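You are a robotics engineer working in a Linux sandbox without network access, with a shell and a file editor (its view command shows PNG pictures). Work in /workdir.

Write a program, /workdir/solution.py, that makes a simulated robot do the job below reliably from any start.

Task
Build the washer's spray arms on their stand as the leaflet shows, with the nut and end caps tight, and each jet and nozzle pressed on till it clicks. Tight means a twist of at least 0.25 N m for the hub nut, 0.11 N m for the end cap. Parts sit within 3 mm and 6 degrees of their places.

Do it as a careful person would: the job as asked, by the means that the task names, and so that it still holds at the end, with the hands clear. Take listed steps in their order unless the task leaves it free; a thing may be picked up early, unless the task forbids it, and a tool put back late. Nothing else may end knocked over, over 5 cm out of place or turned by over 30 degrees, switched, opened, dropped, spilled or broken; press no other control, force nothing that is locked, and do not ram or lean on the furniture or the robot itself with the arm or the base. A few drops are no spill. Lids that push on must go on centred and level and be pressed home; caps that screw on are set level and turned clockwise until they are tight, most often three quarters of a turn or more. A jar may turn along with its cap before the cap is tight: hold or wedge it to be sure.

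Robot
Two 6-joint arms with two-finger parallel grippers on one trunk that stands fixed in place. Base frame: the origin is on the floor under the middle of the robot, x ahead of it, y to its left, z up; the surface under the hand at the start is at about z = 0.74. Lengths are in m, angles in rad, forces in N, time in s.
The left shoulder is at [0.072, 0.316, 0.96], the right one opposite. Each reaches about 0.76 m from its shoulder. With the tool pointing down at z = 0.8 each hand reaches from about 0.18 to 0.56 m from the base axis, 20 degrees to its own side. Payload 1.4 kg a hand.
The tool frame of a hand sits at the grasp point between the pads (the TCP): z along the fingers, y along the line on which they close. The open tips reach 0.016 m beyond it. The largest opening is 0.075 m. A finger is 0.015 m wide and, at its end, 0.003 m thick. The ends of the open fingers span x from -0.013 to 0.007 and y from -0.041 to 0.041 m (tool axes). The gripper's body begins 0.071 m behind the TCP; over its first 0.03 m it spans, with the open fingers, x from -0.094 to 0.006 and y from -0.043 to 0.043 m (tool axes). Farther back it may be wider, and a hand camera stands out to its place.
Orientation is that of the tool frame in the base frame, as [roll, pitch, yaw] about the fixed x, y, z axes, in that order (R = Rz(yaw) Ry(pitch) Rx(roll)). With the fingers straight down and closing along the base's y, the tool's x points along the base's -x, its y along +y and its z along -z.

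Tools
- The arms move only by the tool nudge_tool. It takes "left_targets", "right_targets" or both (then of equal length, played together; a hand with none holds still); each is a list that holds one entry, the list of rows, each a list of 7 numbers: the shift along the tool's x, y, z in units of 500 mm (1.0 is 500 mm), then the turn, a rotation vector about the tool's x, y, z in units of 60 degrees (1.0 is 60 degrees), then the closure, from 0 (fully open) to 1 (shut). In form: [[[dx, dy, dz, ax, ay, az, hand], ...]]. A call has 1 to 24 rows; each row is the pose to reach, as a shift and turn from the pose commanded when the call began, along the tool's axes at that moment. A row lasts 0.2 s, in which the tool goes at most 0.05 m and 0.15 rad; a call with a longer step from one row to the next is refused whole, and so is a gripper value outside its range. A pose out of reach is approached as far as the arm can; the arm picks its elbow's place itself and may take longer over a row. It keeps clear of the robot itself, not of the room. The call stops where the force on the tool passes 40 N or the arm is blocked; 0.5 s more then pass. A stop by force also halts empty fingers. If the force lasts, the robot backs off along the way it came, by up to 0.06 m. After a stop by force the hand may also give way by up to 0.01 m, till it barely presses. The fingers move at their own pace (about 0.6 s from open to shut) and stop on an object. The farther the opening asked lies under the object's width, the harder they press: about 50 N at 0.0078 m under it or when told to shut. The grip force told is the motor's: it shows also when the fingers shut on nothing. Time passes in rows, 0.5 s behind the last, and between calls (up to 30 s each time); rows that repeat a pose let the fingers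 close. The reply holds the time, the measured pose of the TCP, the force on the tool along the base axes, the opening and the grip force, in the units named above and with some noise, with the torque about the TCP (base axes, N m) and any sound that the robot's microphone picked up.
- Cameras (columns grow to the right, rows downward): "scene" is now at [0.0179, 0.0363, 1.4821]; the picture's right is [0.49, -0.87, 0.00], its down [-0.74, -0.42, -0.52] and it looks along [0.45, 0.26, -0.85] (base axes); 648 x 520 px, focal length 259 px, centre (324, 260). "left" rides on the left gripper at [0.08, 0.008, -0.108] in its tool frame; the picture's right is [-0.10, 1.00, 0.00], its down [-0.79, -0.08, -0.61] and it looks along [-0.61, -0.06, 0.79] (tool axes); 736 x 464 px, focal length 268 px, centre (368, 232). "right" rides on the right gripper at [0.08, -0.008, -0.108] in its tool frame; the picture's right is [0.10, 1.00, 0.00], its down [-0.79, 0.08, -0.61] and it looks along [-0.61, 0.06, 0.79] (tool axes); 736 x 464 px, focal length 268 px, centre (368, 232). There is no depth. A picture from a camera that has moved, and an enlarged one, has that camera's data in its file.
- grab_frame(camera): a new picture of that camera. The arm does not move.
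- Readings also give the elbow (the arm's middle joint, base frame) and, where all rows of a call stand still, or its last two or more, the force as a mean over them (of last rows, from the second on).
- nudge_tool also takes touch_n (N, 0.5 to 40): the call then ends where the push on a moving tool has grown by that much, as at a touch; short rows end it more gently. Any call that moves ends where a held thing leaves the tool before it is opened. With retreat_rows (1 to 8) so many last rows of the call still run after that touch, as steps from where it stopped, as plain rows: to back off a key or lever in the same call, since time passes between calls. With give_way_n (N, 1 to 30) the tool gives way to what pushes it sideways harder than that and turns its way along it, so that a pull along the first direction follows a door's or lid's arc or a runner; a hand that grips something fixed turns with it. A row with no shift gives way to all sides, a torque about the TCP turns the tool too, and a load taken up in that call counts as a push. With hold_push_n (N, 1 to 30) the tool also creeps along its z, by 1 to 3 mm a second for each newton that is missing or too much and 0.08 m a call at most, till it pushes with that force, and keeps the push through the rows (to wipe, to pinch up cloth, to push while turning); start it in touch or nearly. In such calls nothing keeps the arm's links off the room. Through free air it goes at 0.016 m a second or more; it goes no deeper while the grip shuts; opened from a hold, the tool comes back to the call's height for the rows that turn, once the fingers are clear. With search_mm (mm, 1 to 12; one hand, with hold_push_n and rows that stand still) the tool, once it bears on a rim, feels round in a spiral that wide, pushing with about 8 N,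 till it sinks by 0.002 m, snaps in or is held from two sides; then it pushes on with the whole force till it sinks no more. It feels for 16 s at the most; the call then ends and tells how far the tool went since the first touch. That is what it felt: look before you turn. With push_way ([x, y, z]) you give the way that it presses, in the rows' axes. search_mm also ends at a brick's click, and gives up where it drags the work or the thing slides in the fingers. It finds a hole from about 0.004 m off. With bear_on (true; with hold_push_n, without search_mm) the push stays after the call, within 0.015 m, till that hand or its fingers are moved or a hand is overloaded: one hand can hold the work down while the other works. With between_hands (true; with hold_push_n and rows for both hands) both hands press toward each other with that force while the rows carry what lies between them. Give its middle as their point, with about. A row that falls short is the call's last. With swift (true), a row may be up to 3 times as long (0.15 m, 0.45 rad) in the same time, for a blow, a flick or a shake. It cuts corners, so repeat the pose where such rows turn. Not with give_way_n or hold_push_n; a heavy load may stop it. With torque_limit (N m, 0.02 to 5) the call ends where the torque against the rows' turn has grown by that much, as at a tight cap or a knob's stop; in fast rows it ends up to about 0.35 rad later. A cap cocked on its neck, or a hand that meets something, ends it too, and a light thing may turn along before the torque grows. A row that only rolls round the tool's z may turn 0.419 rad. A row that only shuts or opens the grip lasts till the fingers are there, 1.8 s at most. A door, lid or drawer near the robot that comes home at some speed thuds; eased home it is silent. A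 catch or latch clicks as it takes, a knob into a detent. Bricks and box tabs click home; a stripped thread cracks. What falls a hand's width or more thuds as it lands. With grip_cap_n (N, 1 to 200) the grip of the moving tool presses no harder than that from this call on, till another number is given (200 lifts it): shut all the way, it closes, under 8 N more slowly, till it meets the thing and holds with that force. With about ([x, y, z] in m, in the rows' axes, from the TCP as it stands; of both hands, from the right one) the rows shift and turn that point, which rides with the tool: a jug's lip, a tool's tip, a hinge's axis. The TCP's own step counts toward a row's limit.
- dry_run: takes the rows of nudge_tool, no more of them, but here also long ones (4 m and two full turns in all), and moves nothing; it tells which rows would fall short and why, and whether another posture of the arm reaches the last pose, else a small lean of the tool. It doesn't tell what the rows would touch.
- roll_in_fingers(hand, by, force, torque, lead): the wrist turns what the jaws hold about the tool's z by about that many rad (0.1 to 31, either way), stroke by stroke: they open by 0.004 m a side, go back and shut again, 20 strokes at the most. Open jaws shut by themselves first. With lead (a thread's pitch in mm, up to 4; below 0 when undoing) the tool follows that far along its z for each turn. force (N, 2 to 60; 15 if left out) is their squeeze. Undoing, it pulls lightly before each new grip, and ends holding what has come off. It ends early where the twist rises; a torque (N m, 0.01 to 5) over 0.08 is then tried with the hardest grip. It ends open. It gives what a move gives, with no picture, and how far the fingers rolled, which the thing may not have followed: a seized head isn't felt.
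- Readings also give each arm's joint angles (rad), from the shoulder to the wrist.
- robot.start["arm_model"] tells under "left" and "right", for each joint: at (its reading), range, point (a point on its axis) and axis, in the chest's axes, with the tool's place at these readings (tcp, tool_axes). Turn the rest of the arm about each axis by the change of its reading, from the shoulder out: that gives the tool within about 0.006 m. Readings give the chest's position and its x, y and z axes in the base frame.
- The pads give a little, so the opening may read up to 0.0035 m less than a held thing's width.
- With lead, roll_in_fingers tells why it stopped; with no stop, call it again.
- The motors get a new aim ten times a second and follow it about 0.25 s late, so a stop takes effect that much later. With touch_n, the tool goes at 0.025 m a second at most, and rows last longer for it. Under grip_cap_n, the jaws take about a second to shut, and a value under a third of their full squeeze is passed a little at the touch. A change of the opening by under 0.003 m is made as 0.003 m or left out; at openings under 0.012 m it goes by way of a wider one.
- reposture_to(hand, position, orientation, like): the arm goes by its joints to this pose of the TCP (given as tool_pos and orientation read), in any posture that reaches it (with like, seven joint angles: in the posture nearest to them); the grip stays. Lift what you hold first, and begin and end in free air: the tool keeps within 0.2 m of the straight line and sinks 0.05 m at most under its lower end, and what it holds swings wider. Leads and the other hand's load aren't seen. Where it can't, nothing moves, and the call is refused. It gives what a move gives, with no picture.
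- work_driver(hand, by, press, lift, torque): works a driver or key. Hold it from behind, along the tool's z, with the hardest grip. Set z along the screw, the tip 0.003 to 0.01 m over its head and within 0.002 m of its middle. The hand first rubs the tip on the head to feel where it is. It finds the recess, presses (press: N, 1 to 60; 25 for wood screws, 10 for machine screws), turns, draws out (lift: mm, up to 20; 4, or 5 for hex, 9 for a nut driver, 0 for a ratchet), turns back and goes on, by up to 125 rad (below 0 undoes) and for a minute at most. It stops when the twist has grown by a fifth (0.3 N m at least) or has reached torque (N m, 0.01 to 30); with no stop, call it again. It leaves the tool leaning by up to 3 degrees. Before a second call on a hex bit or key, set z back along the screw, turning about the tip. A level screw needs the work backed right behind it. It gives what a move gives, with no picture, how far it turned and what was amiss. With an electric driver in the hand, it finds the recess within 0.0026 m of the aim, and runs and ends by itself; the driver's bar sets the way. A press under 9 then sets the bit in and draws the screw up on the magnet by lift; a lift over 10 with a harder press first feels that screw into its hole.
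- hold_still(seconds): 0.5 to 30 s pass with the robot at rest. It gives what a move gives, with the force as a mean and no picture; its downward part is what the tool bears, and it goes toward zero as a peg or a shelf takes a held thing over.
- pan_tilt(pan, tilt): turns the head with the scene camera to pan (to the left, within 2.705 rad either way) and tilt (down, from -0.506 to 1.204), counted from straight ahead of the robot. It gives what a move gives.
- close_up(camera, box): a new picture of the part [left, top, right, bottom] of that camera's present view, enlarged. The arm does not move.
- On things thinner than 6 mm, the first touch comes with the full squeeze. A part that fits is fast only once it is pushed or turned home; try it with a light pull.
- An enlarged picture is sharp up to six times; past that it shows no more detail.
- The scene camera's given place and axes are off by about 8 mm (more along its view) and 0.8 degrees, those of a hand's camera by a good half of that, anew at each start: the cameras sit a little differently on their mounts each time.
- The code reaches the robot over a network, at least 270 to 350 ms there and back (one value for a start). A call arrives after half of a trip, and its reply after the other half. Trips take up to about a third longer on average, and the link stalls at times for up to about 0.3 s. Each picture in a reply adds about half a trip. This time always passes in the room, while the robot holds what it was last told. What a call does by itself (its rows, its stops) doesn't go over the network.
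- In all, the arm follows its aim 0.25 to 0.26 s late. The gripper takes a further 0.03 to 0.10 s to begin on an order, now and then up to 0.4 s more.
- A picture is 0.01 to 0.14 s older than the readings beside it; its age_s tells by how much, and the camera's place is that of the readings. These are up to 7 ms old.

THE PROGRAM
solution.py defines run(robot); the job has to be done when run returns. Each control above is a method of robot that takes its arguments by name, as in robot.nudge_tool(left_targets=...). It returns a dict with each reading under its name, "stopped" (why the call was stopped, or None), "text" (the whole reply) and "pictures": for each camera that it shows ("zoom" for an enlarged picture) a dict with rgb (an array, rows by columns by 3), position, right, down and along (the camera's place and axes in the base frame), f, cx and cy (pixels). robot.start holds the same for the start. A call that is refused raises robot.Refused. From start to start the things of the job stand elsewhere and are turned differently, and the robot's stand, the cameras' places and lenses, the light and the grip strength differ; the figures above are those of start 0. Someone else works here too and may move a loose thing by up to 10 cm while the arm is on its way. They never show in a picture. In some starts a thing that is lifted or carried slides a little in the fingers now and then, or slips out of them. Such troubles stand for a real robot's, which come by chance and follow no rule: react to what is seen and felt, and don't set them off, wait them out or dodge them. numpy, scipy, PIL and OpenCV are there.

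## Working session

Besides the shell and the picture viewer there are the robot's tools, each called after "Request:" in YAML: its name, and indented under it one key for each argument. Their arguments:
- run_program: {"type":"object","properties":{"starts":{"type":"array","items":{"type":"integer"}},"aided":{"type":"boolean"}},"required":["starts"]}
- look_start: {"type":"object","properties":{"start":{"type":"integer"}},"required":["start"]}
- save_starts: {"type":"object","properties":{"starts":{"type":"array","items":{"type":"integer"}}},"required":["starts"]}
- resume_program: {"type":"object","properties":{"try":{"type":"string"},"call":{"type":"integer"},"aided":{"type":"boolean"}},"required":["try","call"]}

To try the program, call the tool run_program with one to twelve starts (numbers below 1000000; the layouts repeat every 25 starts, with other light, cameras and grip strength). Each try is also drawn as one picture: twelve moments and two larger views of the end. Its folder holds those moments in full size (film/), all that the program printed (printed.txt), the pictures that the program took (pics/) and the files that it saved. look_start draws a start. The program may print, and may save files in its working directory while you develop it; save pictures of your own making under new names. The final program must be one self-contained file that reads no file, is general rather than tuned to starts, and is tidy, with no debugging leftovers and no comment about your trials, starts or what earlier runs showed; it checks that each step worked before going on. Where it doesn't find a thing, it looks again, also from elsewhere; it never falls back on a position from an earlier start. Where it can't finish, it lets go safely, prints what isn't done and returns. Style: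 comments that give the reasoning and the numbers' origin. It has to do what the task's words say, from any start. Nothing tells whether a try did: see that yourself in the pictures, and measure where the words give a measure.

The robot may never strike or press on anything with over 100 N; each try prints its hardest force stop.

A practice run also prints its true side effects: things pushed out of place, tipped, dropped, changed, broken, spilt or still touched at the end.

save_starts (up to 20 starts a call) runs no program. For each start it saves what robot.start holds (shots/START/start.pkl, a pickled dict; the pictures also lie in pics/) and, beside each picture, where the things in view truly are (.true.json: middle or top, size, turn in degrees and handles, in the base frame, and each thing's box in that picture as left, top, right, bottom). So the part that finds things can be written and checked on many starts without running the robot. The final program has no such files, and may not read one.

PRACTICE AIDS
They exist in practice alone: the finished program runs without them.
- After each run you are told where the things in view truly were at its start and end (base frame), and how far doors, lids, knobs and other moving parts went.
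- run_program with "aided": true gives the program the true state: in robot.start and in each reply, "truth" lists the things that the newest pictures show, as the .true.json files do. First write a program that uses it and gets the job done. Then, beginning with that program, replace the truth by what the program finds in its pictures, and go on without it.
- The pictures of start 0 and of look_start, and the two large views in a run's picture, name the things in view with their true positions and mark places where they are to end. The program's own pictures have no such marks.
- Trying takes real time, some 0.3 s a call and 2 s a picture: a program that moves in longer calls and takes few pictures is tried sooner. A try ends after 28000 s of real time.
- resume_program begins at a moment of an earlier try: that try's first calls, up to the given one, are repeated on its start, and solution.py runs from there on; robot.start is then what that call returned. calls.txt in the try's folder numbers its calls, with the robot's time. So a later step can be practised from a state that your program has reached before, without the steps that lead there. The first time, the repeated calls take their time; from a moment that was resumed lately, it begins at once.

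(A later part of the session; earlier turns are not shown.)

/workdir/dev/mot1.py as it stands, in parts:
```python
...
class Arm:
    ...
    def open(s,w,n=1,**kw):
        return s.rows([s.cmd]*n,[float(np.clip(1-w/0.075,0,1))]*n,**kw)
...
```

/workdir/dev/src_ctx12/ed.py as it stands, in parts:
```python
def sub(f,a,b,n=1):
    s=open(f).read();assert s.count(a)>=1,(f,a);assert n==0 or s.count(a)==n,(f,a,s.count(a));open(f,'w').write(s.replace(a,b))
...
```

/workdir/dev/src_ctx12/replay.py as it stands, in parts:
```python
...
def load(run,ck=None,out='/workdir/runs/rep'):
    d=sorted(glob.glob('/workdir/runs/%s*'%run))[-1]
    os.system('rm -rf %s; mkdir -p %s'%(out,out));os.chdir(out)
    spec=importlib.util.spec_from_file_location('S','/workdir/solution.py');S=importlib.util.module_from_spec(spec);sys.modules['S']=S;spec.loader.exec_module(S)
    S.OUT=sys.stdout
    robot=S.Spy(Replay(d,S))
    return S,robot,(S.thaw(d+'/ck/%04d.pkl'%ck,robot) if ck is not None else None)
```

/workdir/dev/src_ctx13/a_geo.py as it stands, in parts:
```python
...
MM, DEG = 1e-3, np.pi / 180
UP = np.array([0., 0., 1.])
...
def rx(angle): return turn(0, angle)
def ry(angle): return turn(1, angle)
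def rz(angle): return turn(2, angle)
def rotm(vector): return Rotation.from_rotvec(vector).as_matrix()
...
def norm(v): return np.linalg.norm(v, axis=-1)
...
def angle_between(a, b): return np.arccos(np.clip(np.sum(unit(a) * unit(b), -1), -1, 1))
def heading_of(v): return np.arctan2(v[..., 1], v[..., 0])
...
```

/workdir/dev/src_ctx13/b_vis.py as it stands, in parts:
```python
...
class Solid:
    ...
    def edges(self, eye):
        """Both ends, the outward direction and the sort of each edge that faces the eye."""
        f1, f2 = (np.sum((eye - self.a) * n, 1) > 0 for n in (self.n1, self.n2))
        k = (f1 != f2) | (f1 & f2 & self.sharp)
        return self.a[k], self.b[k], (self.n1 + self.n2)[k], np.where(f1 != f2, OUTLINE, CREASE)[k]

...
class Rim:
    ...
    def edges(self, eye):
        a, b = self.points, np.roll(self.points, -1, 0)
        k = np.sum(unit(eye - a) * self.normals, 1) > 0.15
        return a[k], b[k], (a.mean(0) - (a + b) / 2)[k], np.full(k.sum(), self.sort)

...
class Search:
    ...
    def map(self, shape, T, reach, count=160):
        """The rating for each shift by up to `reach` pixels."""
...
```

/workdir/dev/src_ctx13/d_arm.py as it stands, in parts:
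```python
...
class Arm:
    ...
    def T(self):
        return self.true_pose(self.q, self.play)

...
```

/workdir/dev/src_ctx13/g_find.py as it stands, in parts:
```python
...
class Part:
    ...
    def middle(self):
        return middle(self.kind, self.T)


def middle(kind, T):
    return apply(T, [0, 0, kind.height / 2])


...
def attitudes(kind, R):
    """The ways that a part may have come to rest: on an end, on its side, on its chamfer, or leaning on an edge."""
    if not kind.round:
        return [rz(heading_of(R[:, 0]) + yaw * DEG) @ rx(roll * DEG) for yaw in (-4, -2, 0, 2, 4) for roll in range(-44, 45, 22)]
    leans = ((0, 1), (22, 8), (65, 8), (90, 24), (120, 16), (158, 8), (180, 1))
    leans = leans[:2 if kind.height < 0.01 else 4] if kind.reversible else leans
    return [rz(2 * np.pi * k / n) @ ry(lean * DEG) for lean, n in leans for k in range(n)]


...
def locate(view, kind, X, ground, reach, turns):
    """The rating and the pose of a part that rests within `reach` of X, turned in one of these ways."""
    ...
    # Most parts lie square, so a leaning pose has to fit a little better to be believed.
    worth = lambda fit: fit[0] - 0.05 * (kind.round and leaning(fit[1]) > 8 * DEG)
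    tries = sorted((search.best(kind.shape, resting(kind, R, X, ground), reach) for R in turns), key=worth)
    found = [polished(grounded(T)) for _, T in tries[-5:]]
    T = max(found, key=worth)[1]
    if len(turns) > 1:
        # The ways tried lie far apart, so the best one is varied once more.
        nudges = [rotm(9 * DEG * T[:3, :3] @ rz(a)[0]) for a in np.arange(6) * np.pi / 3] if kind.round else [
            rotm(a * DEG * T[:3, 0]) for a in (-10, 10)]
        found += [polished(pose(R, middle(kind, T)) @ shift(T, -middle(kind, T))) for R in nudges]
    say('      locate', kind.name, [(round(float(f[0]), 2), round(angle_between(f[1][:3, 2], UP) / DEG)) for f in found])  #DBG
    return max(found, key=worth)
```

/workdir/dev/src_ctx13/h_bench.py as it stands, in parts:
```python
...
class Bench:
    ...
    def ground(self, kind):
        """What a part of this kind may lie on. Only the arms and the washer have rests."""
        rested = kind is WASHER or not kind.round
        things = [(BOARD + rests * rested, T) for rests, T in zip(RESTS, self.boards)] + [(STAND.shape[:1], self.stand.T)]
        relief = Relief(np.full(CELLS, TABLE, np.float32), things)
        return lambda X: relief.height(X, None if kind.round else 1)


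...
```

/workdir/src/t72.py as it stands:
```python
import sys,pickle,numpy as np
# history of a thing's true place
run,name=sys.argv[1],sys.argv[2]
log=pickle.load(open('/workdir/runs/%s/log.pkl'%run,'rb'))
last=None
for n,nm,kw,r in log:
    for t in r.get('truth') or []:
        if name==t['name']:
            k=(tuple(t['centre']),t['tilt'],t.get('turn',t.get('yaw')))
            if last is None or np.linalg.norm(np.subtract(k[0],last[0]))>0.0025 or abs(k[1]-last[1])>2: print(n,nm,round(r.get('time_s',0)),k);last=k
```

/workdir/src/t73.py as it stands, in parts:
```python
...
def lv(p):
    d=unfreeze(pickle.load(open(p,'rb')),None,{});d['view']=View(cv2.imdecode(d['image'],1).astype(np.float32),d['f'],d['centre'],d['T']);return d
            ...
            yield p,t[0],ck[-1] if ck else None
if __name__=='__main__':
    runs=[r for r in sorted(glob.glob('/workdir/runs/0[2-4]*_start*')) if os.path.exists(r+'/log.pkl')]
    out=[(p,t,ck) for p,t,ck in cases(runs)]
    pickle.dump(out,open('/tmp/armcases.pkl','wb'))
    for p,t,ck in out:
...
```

View /workdir/pics/a.png

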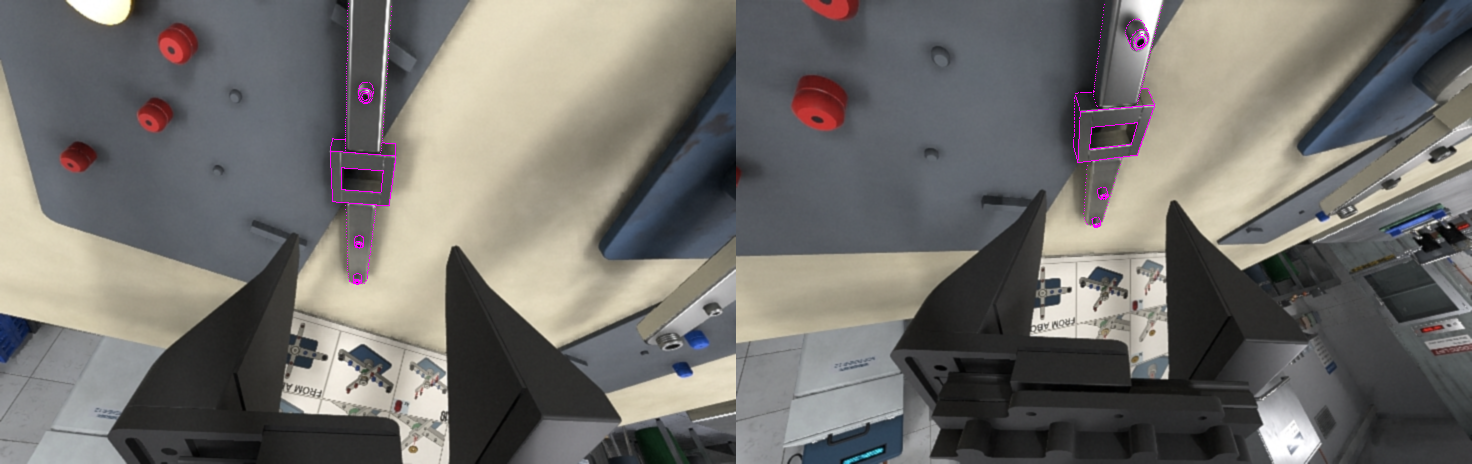

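```bash
cd /workdir/src; cat > t75.py <<'E'
import pickle,glob,os,numpy as np,re
n_runs=0
for run in sorted(glob.glob('/workdir/runs/0[3-4]*_start*')):
    if not os.path.exists(run+'/log.pkl'): continue
    log=pickle.load(open(run+'/log.pkl','rb'))
    if not log or log[0][0]>1: continue
    n_runs+=1
    txt=open(run+'/out.txt').read().split('\n')
    for i,l in enumerate(txt):
        if 'left the tool' in l or 'no longer in the fingers' in l and 'SETBACK' in l:
            g=[x for x in txt[max(0,i-25):i] if x.strip().startswith(('grip ','post '))]
            print(run[14:],re.sub(' +',' ',l)[:70],'|',re.sub(' +',' ',g[-1])[:22] if g else '')
    for name in('wash arm','rinse arm'):
        worst=max([(t['tilt'],n) for n,_,_,r in log for t in r.get('truth') or [] if t['name']==name],default=(0,0))
        if worst[0]>48: print('    ',run[14:],name,'tilt',worst)
print(n_runs)
E
python t75.py
```

```text
030_start0 SETBACK the rinse arm is no longer in the fingers [('fill', 2292), ('f |  grip rinse arm 0.21 0
031_start2  [306 nudge_tool 576s] {} ['stopped in row 6 (left hand): the held thi |  post 0.82 [-0.2 0.4 0
     031_start4 wash arm tilt (180, 380)
036_start18  [89 nudge_tool 234s] {} ['stopped in row 3 (left hand): the held thin |  post 0.0178 [ 1.2 -0.
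     036_start6 rinse arm tilt (90, 397)
041_start34  [107 nudge_tool 281s] {} ['stopped in row 9 (right hand): the held th |  grip rinse arm 0.64 0
041_start34  [320 nudge_tool 658s] {} ['stopped in row 7 (left hand): the held thi |  grip hub nut 0.72 0.9
041_start34  [348 nudge_tool 711s] {} ['stopped in row 7 (left hand): the held thi |  grip hub nut 0.64 0.9
041_start43  [90 nudge_tool 240s] {} ['stopped in row 3 (left hand): the held thin |  post 0.0178 [ 0.8 -0.
58
```

```bash
cd /workdir/src; python t72.py 031_start4 'wash arm' | head -14; echo; python t72.py 036_start6 'rinse arm' | head; echo; python t72.py 041_start34 'rinse arm' | head -8; python t72.py 041_start34 'hub nut' | head -30; grep -n "SETBACK" ../runs/036_start6/out.txt | head -4 | cut -c1-150; cat j_mount.py
```

```text
1 reposture_to 1 ((0.491, 0.304, 0.767), 42, 0.0)
103 nudge_tool 221 ((0.493, 0.288, 0.764), 92, 0.0)
107 nudge_tool 228 ((0.498, 0.288, 0.764), 111, -1.0)
108 nudge_tool 229 ((0.496, 0.28, 0.758), 145, 0.0)
109 nudge_tool 232 ((0.496, 0.265, 0.756), 171, -2.0)
131 nudge_tool 279 ((0.496, 0.263, 0.755), 180, -2.0)
132 nudge_tool 282 ((0.494, 0.263, 0.791), 179, -2.0)
134 nudge_tool 287 ((0.328, 0.614, 0.792), 179, 23.0)
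136 nudge_tool 291 ((0.341, 0.615, 0.757), 180, 22.0)
214 nudge_tool 435 ((0.342, 0.616, 0.793), 180, 23.0)
216 nudge_tool 442 ((0.366, 0.158, 0.89), 179, 45.0)
220 nudge_tool 446 ((0.368, 0.155, 0.861), 179, 46.0)
223 nudge_tool 449 ((0.368, 0.153, 0.859), 179, 47.0)
224 nudge_tool 452 ((0.364, 0.154, 0.848), 177, 47.0)

1 reposture_to 1 ((0.541, 0.301, 0.768), 0, 45.0)
96 nudge_tool 274 ((0.547, 0.297, 0.768), 0, 42.0)
98 nudge_tool 278 ((0.549, 0.296, 0.77), 10, 42.0)
99 nudge_tool 280 ((0.55, 0.294, 0.771), 18, 42.0)
100 nudge_tool 281 ((0.551, 0.292, 0.772), 74, 41.0)
101 nudge_tool 282 ((0.556, 0.287, 0.77), 90, 41.0)

1 reposture_to 1 ((0.545, -0.02, 0.768), 0, 0.0)
105 nudge_tool 277 ((0.542, -0.022, 0.802), 1, 0.0)
107 nudge_tool 281 ((0.562, -0.196, 0.759), 0, -12.0)
252 nudge_tool 540 ((0.557, -0.197, 0.793), 1, -13.0)
254 nudge_tool 546 ((0.354, 0.2, 0.885), 1, 22.0)
258 nudge_tool 550 ((0.367, 0.192, 0.864), 1, 21.0)
259 nudge_tool 552 ((0.365, 0.194, 0.864), 1, 21.0)
262 close_up 0 ((0.366, 0.195, 0.867), 1, 21.0)
1 reposture_to 1 ((0.391, -0.127, 0.758), 0, -91.0)
318 nudge_tool 654 ((0.39, -0.124, 0.789), 1, -91.0)
320 nudge_tool 658 ((0.395, -0.09, 0.758), 0, -84.0)
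346 nudge_tool 708 ((0.394, -0.085, 0.785), 1, -84.0)
348 nudge_tool 711 ((0.407, -0.029, 0.758), 0, -83.0)
373 nudge_tool 760 ((0.403, -0.025, 0.789), 1, -83.0)
375 nudge_tool 766 ((0.363, 0.197, 0.9), 1, 25.0)
379 nudge_tool 770 ((0.363, 0.196, 0.879), 0, 29.0)
382 nudge_tool 772 ((0.366, 0.195, 0.881), 0, 29.0)
383 nudge_tool 775 ((0.364, 0.196, 0.865), 0, 30.0)
416 nudge_tool 857 ((0.364, 0.196, 0.862), 0, 45.0)
445 nudge_tool 938 ((0.364, 0.196, 0.859), 0, 55.0)
471 nudge_tool 1014 ((0.364, 0.196, 0.856), 0, 69.0)
247:SETBACK the fingers missed the end cap [('place_stand', 2423), ('fetch', 2398), ('pick', 1648)]
454:SETBACK the rinse arm is not where it was [('fill', 2452), ('fetch', 2391), ('inspect', 1573)]
538:SETBACK the rinse arm is not where it was [('fill', 2452), ('fetch', 2391), ('inspect', 1573)]
658:SETBACK the rinse arm is not where it was [('fill', 2452), ('fetch', 2391), ('inspect', 1573)]
from i_hands import *
# ---------------------------------------------------------------- seats seen from close by

def see_seat(arm, bench, seat, before=None):
    """The pose of what carries the seat (the stand or an arm), as this arm sees it from where it
    is now, and a close-up. The longest thing in view tells the distance, the close-up the rest."""
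    guide = seat.on or next((s for s in bench.seats[3::-2] if s.part and s is not seat), None)
    carried = inv(bench.place_of(guide)) @ bench.place_of(seat.on)
    expected = bench.place_of(seat.on) if before is None else before
    held = [(arm.held.kind.shape, arm.T @ arm.held.grip)] if arm.held else []
    tip = (expected @ seat.T)[:3, 3] + seat.depth * UP
    wide = arm.look(tip, 0.22)
    close = arm.look((tip + arm.T[:3, 3]) / 2, 0.05 + 2 * min(seat.kind.radius, 0.03))
    fingers = wide.hiders

    def hide_all_but(thing, carrier):
        wide.hiders = close.hiders = fingers + held + bench.assembly(thing, around=(seat, carrier))

    thing = guide.part if guide else bench.stand
    hide_all_but(thing, expected)
    shape, guess = thing.kind.shape, expected @ inv(carried)
    search = Search(wide.patch(tip, 0.15, 0.8 * MM))
    prior, fits = stiffness(np.eye(3), 0.004 if before is None else 0.0025, [0.012, 0.012, 0.03]), []

    def best_start(farther, swings, reach):
        return max((search.best(shape, moved(guess, np.r_[wide.T[:3, 2] * farther * MM, UP * a * DEG]), reach, 900)
                    for a in swings), key=first)

    def starts():
        """Near to where it was seen just before; then farther round, and at other distances."""
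        if before is not None:
            yield best_start(0, (-1.5, 0, 1.5), 0.006)
        yield from sorted((best_start(d, (-4, -2, 0, 2, 4), 0.014) for d in (0, -3, 3, -6, 6, -10, 10)), key=first, reverse=True)

    tries = []  #DBG
    for rating, start in starts():
        tries.append((rating,))  #DBG
        hide_all_but(thing, start @ carried)
        T = refine([wide], shape, start, guess, prior, np.array([3, 2, 1.5]) * MM, None, 1200)[0]
        T, share, H = refine([wide, close], shape, T, guess, prior, np.array([1.5, 1, 0.7, 0.5]) * MM, None, 1200)
        # A wrong fit may meet more edges by hiding the faint ones, so straying counts against it.
        strayed = norm((T @ carried @ seat.T - expected @ seat.T)[:3, 3]) / MM
        fits.append((share - min(strayed ** 2 / (400 if before is None else 100), 0.25), share, T, H))
        if fits[-1][0] > 0.72:
            break
    _, share, T, H = max(fits, key=first)
    carrier = T @ carried
    say('   guide', [round(t[0], 2) for t in tries], [round(f[1], 2) for f in fits], mmdeg(diff(carrier @ seat.T, expected @ seat.T)), 'sd', mmdeg(np.sqrt(np.diag(np.linalg.inv(H)))))  #DBG
    if share < 0.45:
        for v in (wide, close): show(v, [(shape, T)], 'badseat', count=2000)  #DBG
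        raise Trouble('the stand is not where it was')
    if guide and seat.on is None and not bench.seats[5].part:
        # An arm has half a millimetre and two degrees of play on the post.
        first_ = carrier  #DBG
        hide_all_but(bench.stand, carrier)
        prior = stiffness(np.eye(3), 0.0004, [0.001, 0.001, 0.03])
        carrier, share, H = refine([wide, close], STAND.shape, carrier, carrier, prior, np.array([3, 2, 1.2, 0.7]) * MM, None, 1200)
        say('   post', round(share, 2), mmdeg(diff(carrier @ seat.T, first_ @ seat.T)))  #DBG
    for v in (wide, close): show(v, [(shape, T), ((seat.on.kind if seat.on else STAND).shape, carrier)] + held, 'seat %.2f' % share, count=2000); keep(v, 'seat%d' % (v is close), kind=seat.kind, pose=carrier, tool=arm.T, width=arm.width, seat=seat.T, held=arm.held and arm.held.kind, grip=arm.held and arm.held.grip)  #DBG
    bench.note(guide, T)
    close.hiders = fingers
    return carrier, close


def see_mounted(arm, bench, seat, carrier=None, convincing=0.3):
    """The pose of the seat's part as this arm sees it, and how far that is from the seat."""
    kind = seat.kind
    carrier, close = see_seat(arm, bench, seat, carrier)
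    close.hiders = close.hiders + bench.assembly(seat.part, around=(seat, carrier))
    home = carrier @ seat.T
    grain = np.clip(kind.radius / 28, 0.3 * MM, MM)
    search = Search(close.patch(middle(kind, home), min(kind.radius, 0.12) + 0.025, grain), kind.tint)
    heights = np.arange(-3, 14) * MM
    ratings = [search.map(kind.shape, shift(home, z * UP), 1, kind.edge_count).max() for z in heights]
    start = shift(home, heights[np.argmax(ratings)] * UP)
    prior = stiffness(np.eye(3), [0.001, 0.001, 0.004], 0.03)
    T, share, _ = refine([close], kind.shape, start, start, prior, np.array([1.5, 1, 0.7, 0.5]) * MM, kind.tint, 2 * kind.edge_count)
    rating = search.map(kind.shape, T, 0, kind.edge_count)[0, 0]
    off = diff(inv(carrier) @ T, seat.T)
    say('   mounted', kind.name, round(rating, 2), round(share, 2), mmdeg(off), np.round(ratings, 2))  #DBG
    show(close, [(kind.shape, T)], 'mounted %s %.2f' % (kind.name, rating), count=kind.edge_count * 3); keep(close, 'mounted', kind=kind, pose=T, carrier=carrier, seat=seat.T)  #DBG
    return (T, off) if rating > convincing else (None, None)


# ---------------------------------------------------------------- mounting

def tool_on(seat, carrier, part, near):
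    """The tool's pose, as like `near` as can be, that has the part on its seat."""
    T, now = carrier @ seat.T, (near @ part.grip)[:3, :3]
    if part.kind.round:
        axis = np.cross(now[:, 2], T[:3, 2])
        R = rotm(unit(axis) * angle_between(now[:, 2], T[:3, 2])) @ now
    else:
        R = T[:3, :3] @ rz(np.pi * (now[:, 0] @ T[:3, 0] < 0))
    return pose(R, T[:3, 3]) @ inv(part.grip)


def line_up(arm, bench, seat, near, aside):
    """Brings the part to just over its seat's tip. Gives the tool's pose for the seated part."""
    part = arm.held
    over = raised(arm, tool_on(seat, bench.place_of(seat.on), part, near), seat.hover)
    if part.kind is WASH_ARM:
        # It hides the stand that is under it, so the first look is taken from beside the post.
        sides = shift(over, np.outer([-0.06, 0.06, 0], over[:3, 1]))
        over = sides[np.argmin(np.minimum(effort(arm, sides, bench.relief(), arm.width, arm.width) + [0, 0, 5], [99, 99, 9]))]
    go(arm, over, bench)
    carrier = see_seat(arm, bench, seat)[0]
    see_grip(arm)
    goal = tool_on(seat, carrier, part, near)
    arm.line(shift(goal, (seat.tall + 0.014) * UP), shift(goal, (seat.depth + 0.008) * UP))
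    arm.poise(shift(goal, seat.depth * UP), part.grip[:3, 3], 2 * MM, part.kind.round)
    for _ in range(2):
        # A large correction throws doubt on one of the last two looks; a further one decides.
        carrier = see_seat(arm, bench, seat, carrier)[0]
        before, goal = goal, shift(tool_on(seat, carrier, part, near), aside)
        arm.poise(shift(goal, (seat.depth - MM) * UP), part.grip[:3, 3], 0.7 * MM, part.kind.round)
        if norm(apply(goal, part.grip[:3, 3]) - apply(before, part.grip[:3, 3])) < 0.004:
            break
    return goal, carrier


def lower(arm, seat, goal):
    """Lets the part down over the tip. Gives whether it went on, rather than on top or beside."""
    point = arm.held.grip[:3, 3]
    off = lambda: apply(arm.T, point) - apply(goal, point)
    arm.dip(shift(goal, max(seat.depth - 0.01, 0) * UP), point)
    say('   entered', mmdeg(off()), arm.reply[arm.hand + '_force'], arm.width)  #DBG
    if seat.catch:
        return off()[2] < (seat.depth + seat.catch) / 2 + 0.3 * MM and norm(off()[:2]) < 3.5 * MM
    if off()[2] > seat.depth - 0.005:
        return False
    # Fingertips that reach below the part would meet the seat first; the part drops that last bit.
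    tips = apply(goal, finger_points(arm.width, arm.width)[0])
    goal = shift(goal, max(apply(goal, point)[2] - tips[:, 2].min() - 2 * MM, 0) * UP)
    arm.line(goal, step=0.008)
    arm.dip(goal, point)
    say('   lowered', mmdeg(off()), arm.reply[arm.hand + '_force'], arm.width)  #DBG
    return off()[2] < 0.008 and norm(off()[:2]) < 5 * MM


def press(arm):
    """Pushes the held plug home, no harder than it takes (5 to about 25 N)."""
    clicks = arm.clicks
    for newtons in (5, 9, 13, 17, 21, 26, 31):
        if arm.clicks == clicks:
            arm.bear(newtons, arm.held.grip[:3, 3])
            say('      bear', newtons, mmdeg((arm.T @ arm.held.grip)[:3, 3]), arm.reply[arm.hand + '_force'], arm.width)  #DBG


def mount(arm, bench, seat, stance, dice):
    """Sets the held part on its seat, and presses it till it clicks if it is a plug. Gives the
    pose in which the seat's carrier was seen."""
    part, (near, roomy) = arm.held, stance
    for attempt in range(3):
        # A second try is aimed a little aside, lest the same small error of sight spoil it too.
        goal, carrier = line_up(arm, bench, seat, near, attempt * dice.normal(0, 0.4 * MM, 3) * [1, 1, 0])
        clicks = arm.clicks
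        done = lower(arm, seat, goal)
        if part.kind in (JET, NOZZLE):
            if done and arm.clicks == clicks:
                press(arm)
            done = arm.clicks > clicks
        if arm.width < part.kind.width - 0.005:
            raise Trouble('the %s is no longer in the fingers' % part.kind.name)
        arm.relax()
        if done:
            part.seat, seat.part, seat.turned = seat, part, 0.
            let_go(arm, roomy)
            return carrier
        say('   NOT ON', attempt); show(arm.look(apply(arm.T, TIP), 0.08), [], 'noton')  #DBG
        arm.line(shift(goal, (seat.depth + 0.012) * UP))
    raise Trouble('the %s does not go on' % part.kind.name)


def check(arm, bench, seat, carrier, slack):
    """Gives the pose of the seat's part and how much too high it sits. If that is more than
    `slack`, or it is not on its seat, it counts as loose again."""
    part = seat.part
    T, off = see_mounted(arm, bench, seat, carrier)
    if T is None or off[2] > slack or norm(off[:2]) > 0.003:
        part.seat = seat.part = None
        if T is not None:
            part.T, part.perched = T, True
        raise Trouble('the %s does not sit right' % part.kind.name)
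    return T, off[2]


# ---------------------------------------------------------------- screwing

def turning_stance(arm, X, kind, relief):
    """The longest range through which the hand can roll while it points straight down at X,
    and its pose in the middle of that range."""
    spins = np.arange(-180, 180, 5) * DEG
    P = pose(pointing(heading_of(X - shoulder(arm.side)) + spins), X + TIP)
    free = np.isfinite(effort(arm, P, relief, kind.width, opening(kind, True)))
    runs = [list(run) for ok, run in itertools.groupby(range(len(P)), free.__getitem__) if ok]
    run = max(runs, key=len, default=[0])
    return (len(run) - 1) * 5 * DEG, P[run[len(run) // 2]]


def screwed(T, angle, pitch):
    """The pose turned clockwise about the upright through it, and down the thread."""
    return pose(rz(-angle) @ T[:3, :3], T[:3, 3] - angle / (2 * np.pi) * pitch * UP)


def stroke(arm, kind, goal, angle, pitch, push=0., **stop):
    """Takes the part anew, half the angle back from the pose `goal`, and turns it through that
    angle, aiming lower by `push`. Gives how far it went, and whether it went all the way."""
    def arc(T, a, b, pitch):
        return [arm.angles(screwed(T, x, pitch)) for x in np.linspace(a, b, int(abs(b - a) / 0.14) + 2)[1:]]

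    start = screwed(goal, -angle / 2, 0)
    arm.follow(arc(goal, -diff(arm.T, goal)[5], -angle / 2, 0))
    arm.dip(start, TIP, 1)
    arm.settle(start, TIP, 1.5 * MM, True)
    arm.jaws(0)
    if not -0.004 < arm.width - kind.width < 0.002:
        raise Trouble('the fingers missed the %s' % kind.name)
    start = shift(arm.T, -push * UP)
    free = arm.follow(arc(start, 0, angle, pitch), 1, **stop)
    went = angle / 2 - diff(arm.T, screwed(start, angle / 2, 0))[5]
    say('      stroke', round(went / DEG), free, mmdeg(arm.T[:3, 3] - goal[:3, 3]), arm.reply[arm.hand + '_force'], arm.reply[arm.hand + '_torque'], arm.width)  #DBG
    arm.jaws(opening(kind, True))
    return went, free


def tighten(arms, bench, seat):
    """Screws the nut or a cap on in strokes of half a turn, until two strokes in a row end at
    a twist well above the one that counts as tight. The turns tell whether it is home then."""
    kind = seat.kind
    pitch, twist, bite = (1.6 * MM, 0.4, 8 * MM) if kind is NUT else (2 * MM, 0.25, 5 * MM)
    X, relief = apply(bench.place_of(seat), [0, 0, seat.catch + bite]), bench.relief(seat.part)
    room, goal, arm = max(((*turning_stance(arm, X, kind, relief), arm) for arm in arms), key=first)
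    angle, stops = min(room - 0.15, 3.1), 0
    say('   tighten', arm.hand, round(room / DEG))  #DBG
    if angle < 0.5:
        raise Trouble('no hand can turn the %s' % kind.name)
    arm.jaws(opening(kind, True))
    go(arm, raised(arm, goal, 0.045), bench)
    T, high = check(arm, bench, seat, None, seat.depth + 0.004)
    goal = shift(goal, apply(T, [0, 0, bite]) - X)
    sunk = lambda: seat.turned / (2 * np.pi) * pitch
    home = shift(goal, min(sunk() - seat.catch, 0) * UP)
    now = lambda: shift(home, max(seat.catch - sunk(), 0) * UP)
    arm.line(raised(arm, goal, 0.02), raised(arm, goal, 0.002))
    while stops < 2:
        if sunk() > seat.catch + 0.008:
            seat.turned = 0.
            raise Trouble('the %s does not get tight' % kind.name)
        # A rolling hand strays up or down by some millimetres; till the thread holds, it must not lift the part.
        went, free = stroke(arm, kind, now(), angle, pitch, 5 * MM * (seat.turned < 5), torque_limit=twist)
        seat.turned += went
        stops = 0 if free else stops + 1 if went < 0.6 else 1
    # Tight long before the thread's end, it is cocked: then it is undone, to be started anew.
    cocked = sunk() < 0.8 * seat.catch and high > 0.003
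    say('   tight', round(seat.turned / 2 / np.pi, 2), 'turns')  #DBG
    while cocked and seat.turned > 0:
        seat.turned += stroke(arm, kind, now(), -angle, pitch)[0]
    arm.line(raised(arm, arm.T, 0.04), rest=1)
    if cocked:
        seat.turned = 0.
        raise Trouble('the %s stuck before it was home' % kind.name)
```

```bash
cd /workdir/src; cat ed.py; cat > /tmp/e.py <<'E'
from ed import *
sub('g_find.py','''        return [rz(heading_of(R[:, 0]) + yaw * DEG) @ rx(roll * DEG) for yaw in (-4, -2, 0, 2, 4) for roll in range(-44, 45, 22)]
''','''        leans = [(0, roll) for roll in np.arange(-90, 91, 22.5)] + [(pitch, 0) for pitch in (-6, -3, 3, 6)]
        return [rz(heading_of(R[:, 0]) + yaw * DEG) @ ry(pitch * DEG) @ rx(roll * DEG)
                for yaw in (-4, -2, 0, 2, 4) for pitch, roll in leans]
''')
sub('g_find.py','''            rotm(a * DEG * T[:3, 0]) for a in (-10, 10)]''','''            rotm(sign * DEG * turn_) for sign in (-1, 1) for turn_ in (10 * T[:3, 0], 2 * np.cross(UP, T[:3, 0]))]''')
E
PYTHONPATH=. python /tmp/e.py; cat > t76.py <<'E'
from t73 import *
import multiprocessing as mp
def one(c):
    p,t,ck=c
    if not ck: return
    try: job=load(ck);b=job.bench
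    except Exception as e: return
    d=lv(p);k=d['kind'];T=d['pose'];v=d['view']
    if norm(middle(k,T)-t['centre'])>.03: far=True
    else: far=False
    v.hiders=b.edges()
    old=[rz(heading_of(T[:3,0]) + yaw * DEG) @ rx(roll * DEG) for yaw in (-4, -2, 0, 2, 4) for roll in range(-44, 45, 22)]
    r0,T0=locate(v,k,middle(k,T),b.ground(k),.016,old);t0=time.time()
    r,P=locate(v,k,middle(k,T),b.ground(k),.016,attitudes(k,T[:3,:3]))
    f=lambda P:round(angle_between(P[:3,2],UP)/DEG)
    return p[14:],far,t['tilt'],round(r0,2),f(T0),round(r,2),f(P),round(time.time()-t0,1)
if __name__=='__main__':
    C=[c for c in pickle.load(open('/tmp/armcases.pkl','rb')) if c[0][14:17]>='035']
    R=[r for r in mp.Pool(2).map(one,C) if r]
    for r in R:
        if r[1] or r[2]>1 or abs(r[5]-r[3])>.05 or abs(r[6]-r[2])>4: print(*r)
    print(len(R))
E
OMP_NUM_THREADS=1 timeout 550 python t76.py
```

```text
def sub(f,a,b,n=1):
    s=open(f).read();assert s.count(a)>=1,(f,a);assert n==0 or s.count(a)==n,(f,a,s.count(a));open(f,'w').write(s.replace(a,b))
def between(f,a,b,new):
    s=open(f).read();i=s.index(a);j=s.index(b,i) if b else len(s);open(f,'w').write(s[:i]+new+s[j:])
035_start11/views/0124_inspect.pkl False 26 0.72 26 0.71 26 0.4
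035_start12/views/0095_inspect.pkl False 25 0.65 25 0.63 26 0.4
035_start15/views/0267_inspect.pkl False 0 0.58 6 0.58 6 0.4
035_start6/views/0223_inspect.pkl True 0 0.22 43 0.39 65 0.4
035_start6/views/0225_inspect.pkl True 0 0.24 22 0.27 64 0.4
035_start6/views/0237_inspect.pkl True 0 0.24 45 0.38 64 0.4
035_start6/views/0239_inspect.pkl True 0 0.2 21 0.34 71 0.4
035_start6/views/0302_inspect.pkl True 0 0.4 41 0.41 41 0.4
035_start6/views/0314_inspect.pkl True 0 0.24 45 0.4 65 0.5
035_start6/views/0316_inspect.pkl True 0 0.28 19 0.39 92 0.4
035_start6/views/0336_inspect.pkl True 0 0.42 41 0.38 41 0.4
036_start17/views/0218_inspect.pkl False 5 0.44 14 0.7 5 0.4
036_start6/views/0233_inspect.pkl True 90 0.1 2 0.12 92 0.4
036_start6/views/0235_inspect.pkl True 90 0.11 23 0.12 21 0.5
036_start6/views/0393_inspect.pkl True 90 0.12 3 0.11 89 0.4
036_start6/views/0395_inspect.pkl True 90 0.1 23 0.1 4 0.5
037_start25/views/0226_inspect.pkl False 4 0.34 1 0.72 4 0.4
037_start25/views/0228_inspect.pkl False 4 0.61 5 0.64 5 0.4
037_start29/views/0116_inspect.pkl False 42 0.61 42 0.61 42 0.4
041_start30/views/0202_inspect.pkl False 42 0.62 42 0.6 43 0.4
041_start30/views/0214_inspect.pkl False 42 0.56 42 0.55 43 0.4
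041_start30/views/0238_inspect.pkl False 32 0.64 33 0.63 33 0.4
041_start36/views/0134_inspect.pkl False 26 0.73 26 0.72 26 0.4
041_start37/views/0188_inspect.pkl False 25 0.68 25 0.68 25 0.4
041_start42/views/0238_inspect.pkl False 5 0.45 16 0.74 5 0.4
041_start42/views/0253_inspect.pkl False 5 0.43 17 0.73 4 0.4
041_start42/views/0274_inspect.pkl False 5 0.4 3 0.68 5 0.4
041_start42/views/0311_inspect.pkl True 0 0.2 20 0.46 79 0.4
041_start42/views/0313_inspect.pkl True 0 0.21 53 0.29 83 0.4
041_start42/views/0356_inspect.pkl True 0 0.33 59 0.45 68 0.4
119
```

```bash
cd /workdir/runs; grep -h "found .* arm" 03[5-9]*/out.txt 04*/out.txt | awk '{print $2,$4}' | sort -k2 -n | head -40 | tr '\n' ';'; echo; grep -h "found .* arm" 03[5-9]*/out.txt 04*/out.txt | wc -l; echo; grep -H "inspect .* arm" 03[5-9]*/out.txt 04*/out.txt | awk '{print $1,$3,$5}' | sort -k3 -n | sed -n 14,45p | tr '\n' ';'; echo; grep -H "hover .* arm" 03[5-9]*/out.txt 04*/out.txt | awk '{print $1,$3,$5}' | sort -k3 -n | head -20 | tr '\n' ';'
```

```text
found rinse;found rinse;found rinse;rinse 0.29;rinse 0.3;rinse 0.35;rinse 0.38;rinse 0.41;rinse 0.42;rinse 0.42;wash 0.42;rinse 0.43;rinse 0.44;rinse 0.45;rinse 0.46;rinse 0.47;rinse 0.47;rinse 0.48;rinse 0.51;rinse 0.52;rinse 0.53;rinse 0.58;rinse 0.63;rinse 0.63;rinse 0.63;rinse 0.63;rinse 0.64;rinse 0.64;rinse 0.64;rinse 0.64;rinse 0.64;rinse 0.64;rinse 0.64;rinse 0.64;rinse 0.64;rinse 0.64;rinse 0.65;rinse 0.65;rinse 0.65;rinse 0.65;
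115

041_start42/out.txt: rinse 0.25;037_start25/out.txt: rinse 0.34;041_start42/out.txt: rinse 0.35;035_start6/out.txt: rinse 0.39;035_start6/out.txt: rinse 0.4;036_start17/out.txt: rinse 0.4;041_start42/out.txt: rinse 0.4;037_start25/out.txt: rinse 0.41;041_start42/out.txt: rinse 0.41;041_start42/out.txt: rinse 0.44;041_start42/out.txt: rinse 0.44;041_start42/out.txt: rinse 0.46;041_start30/out.txt: rinse 0.51;041_start43/out.txt: rinse 0.56;041_start30/out.txt: rinse 0.57;041_start43/out.txt: rinse 0.58;035_start15/out.txt: rinse 0.59;041_start41/out.txt: rinse 0.59;041_start36/out.txt: rinse 0.61;041_start43/out.txt: rinse 0.61;035_start15/out.txt: rinse 0.62;037_start39/out.txt: rinse 0.62;041_start43/out.txt: rinse 0.62;036_start19/out.txt: rinse 0.63;036_start33/out.txt: wash 0.63;041_start30/out.txt: rinse 0.63;035_start10/out.txt: wash 0.64;035_start12/out.txt: rinse 0.64;035_start16/out.txt: rinse 0.64;036_start39/out.txt: rinse 0.64;037_start28/out.txt: rinse 0.64;037_start29/out.txt: wash 0.64;
041_start42/out.txt: rinse 0.06;035_start6/out.txt: rinse 0.16;041_start42/out.txt: rinse 0.26;041_start42/out.txt: rinse 0.3;041_start42/out.txt: rinse 0.35;041_start43/out.txt: rinse 0.38;036_start17/out.txt: rinse 0.42;037_start25/out.txt: rinse 0.42;041_start30/out.txt: rinse 0.44;035_start15/out.txt: rinse 0.53;035_start12/out.txt: wash 0.57;037_start31/out.txt: rinse 0.57;041_start38/out.txt: rinse 0.58;035_start7/out.txt: wash 0.59;036_start39/out.txt: rinse 0.59;037_start27/out.txt: rinse 0.59;035_start15/out.txt: rinse 0.6;036_start31/out.txt: rinse 0.6;037_start26/out.txt: rinse 0.6;037_start39/out.txt: rinse 0.6;
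```

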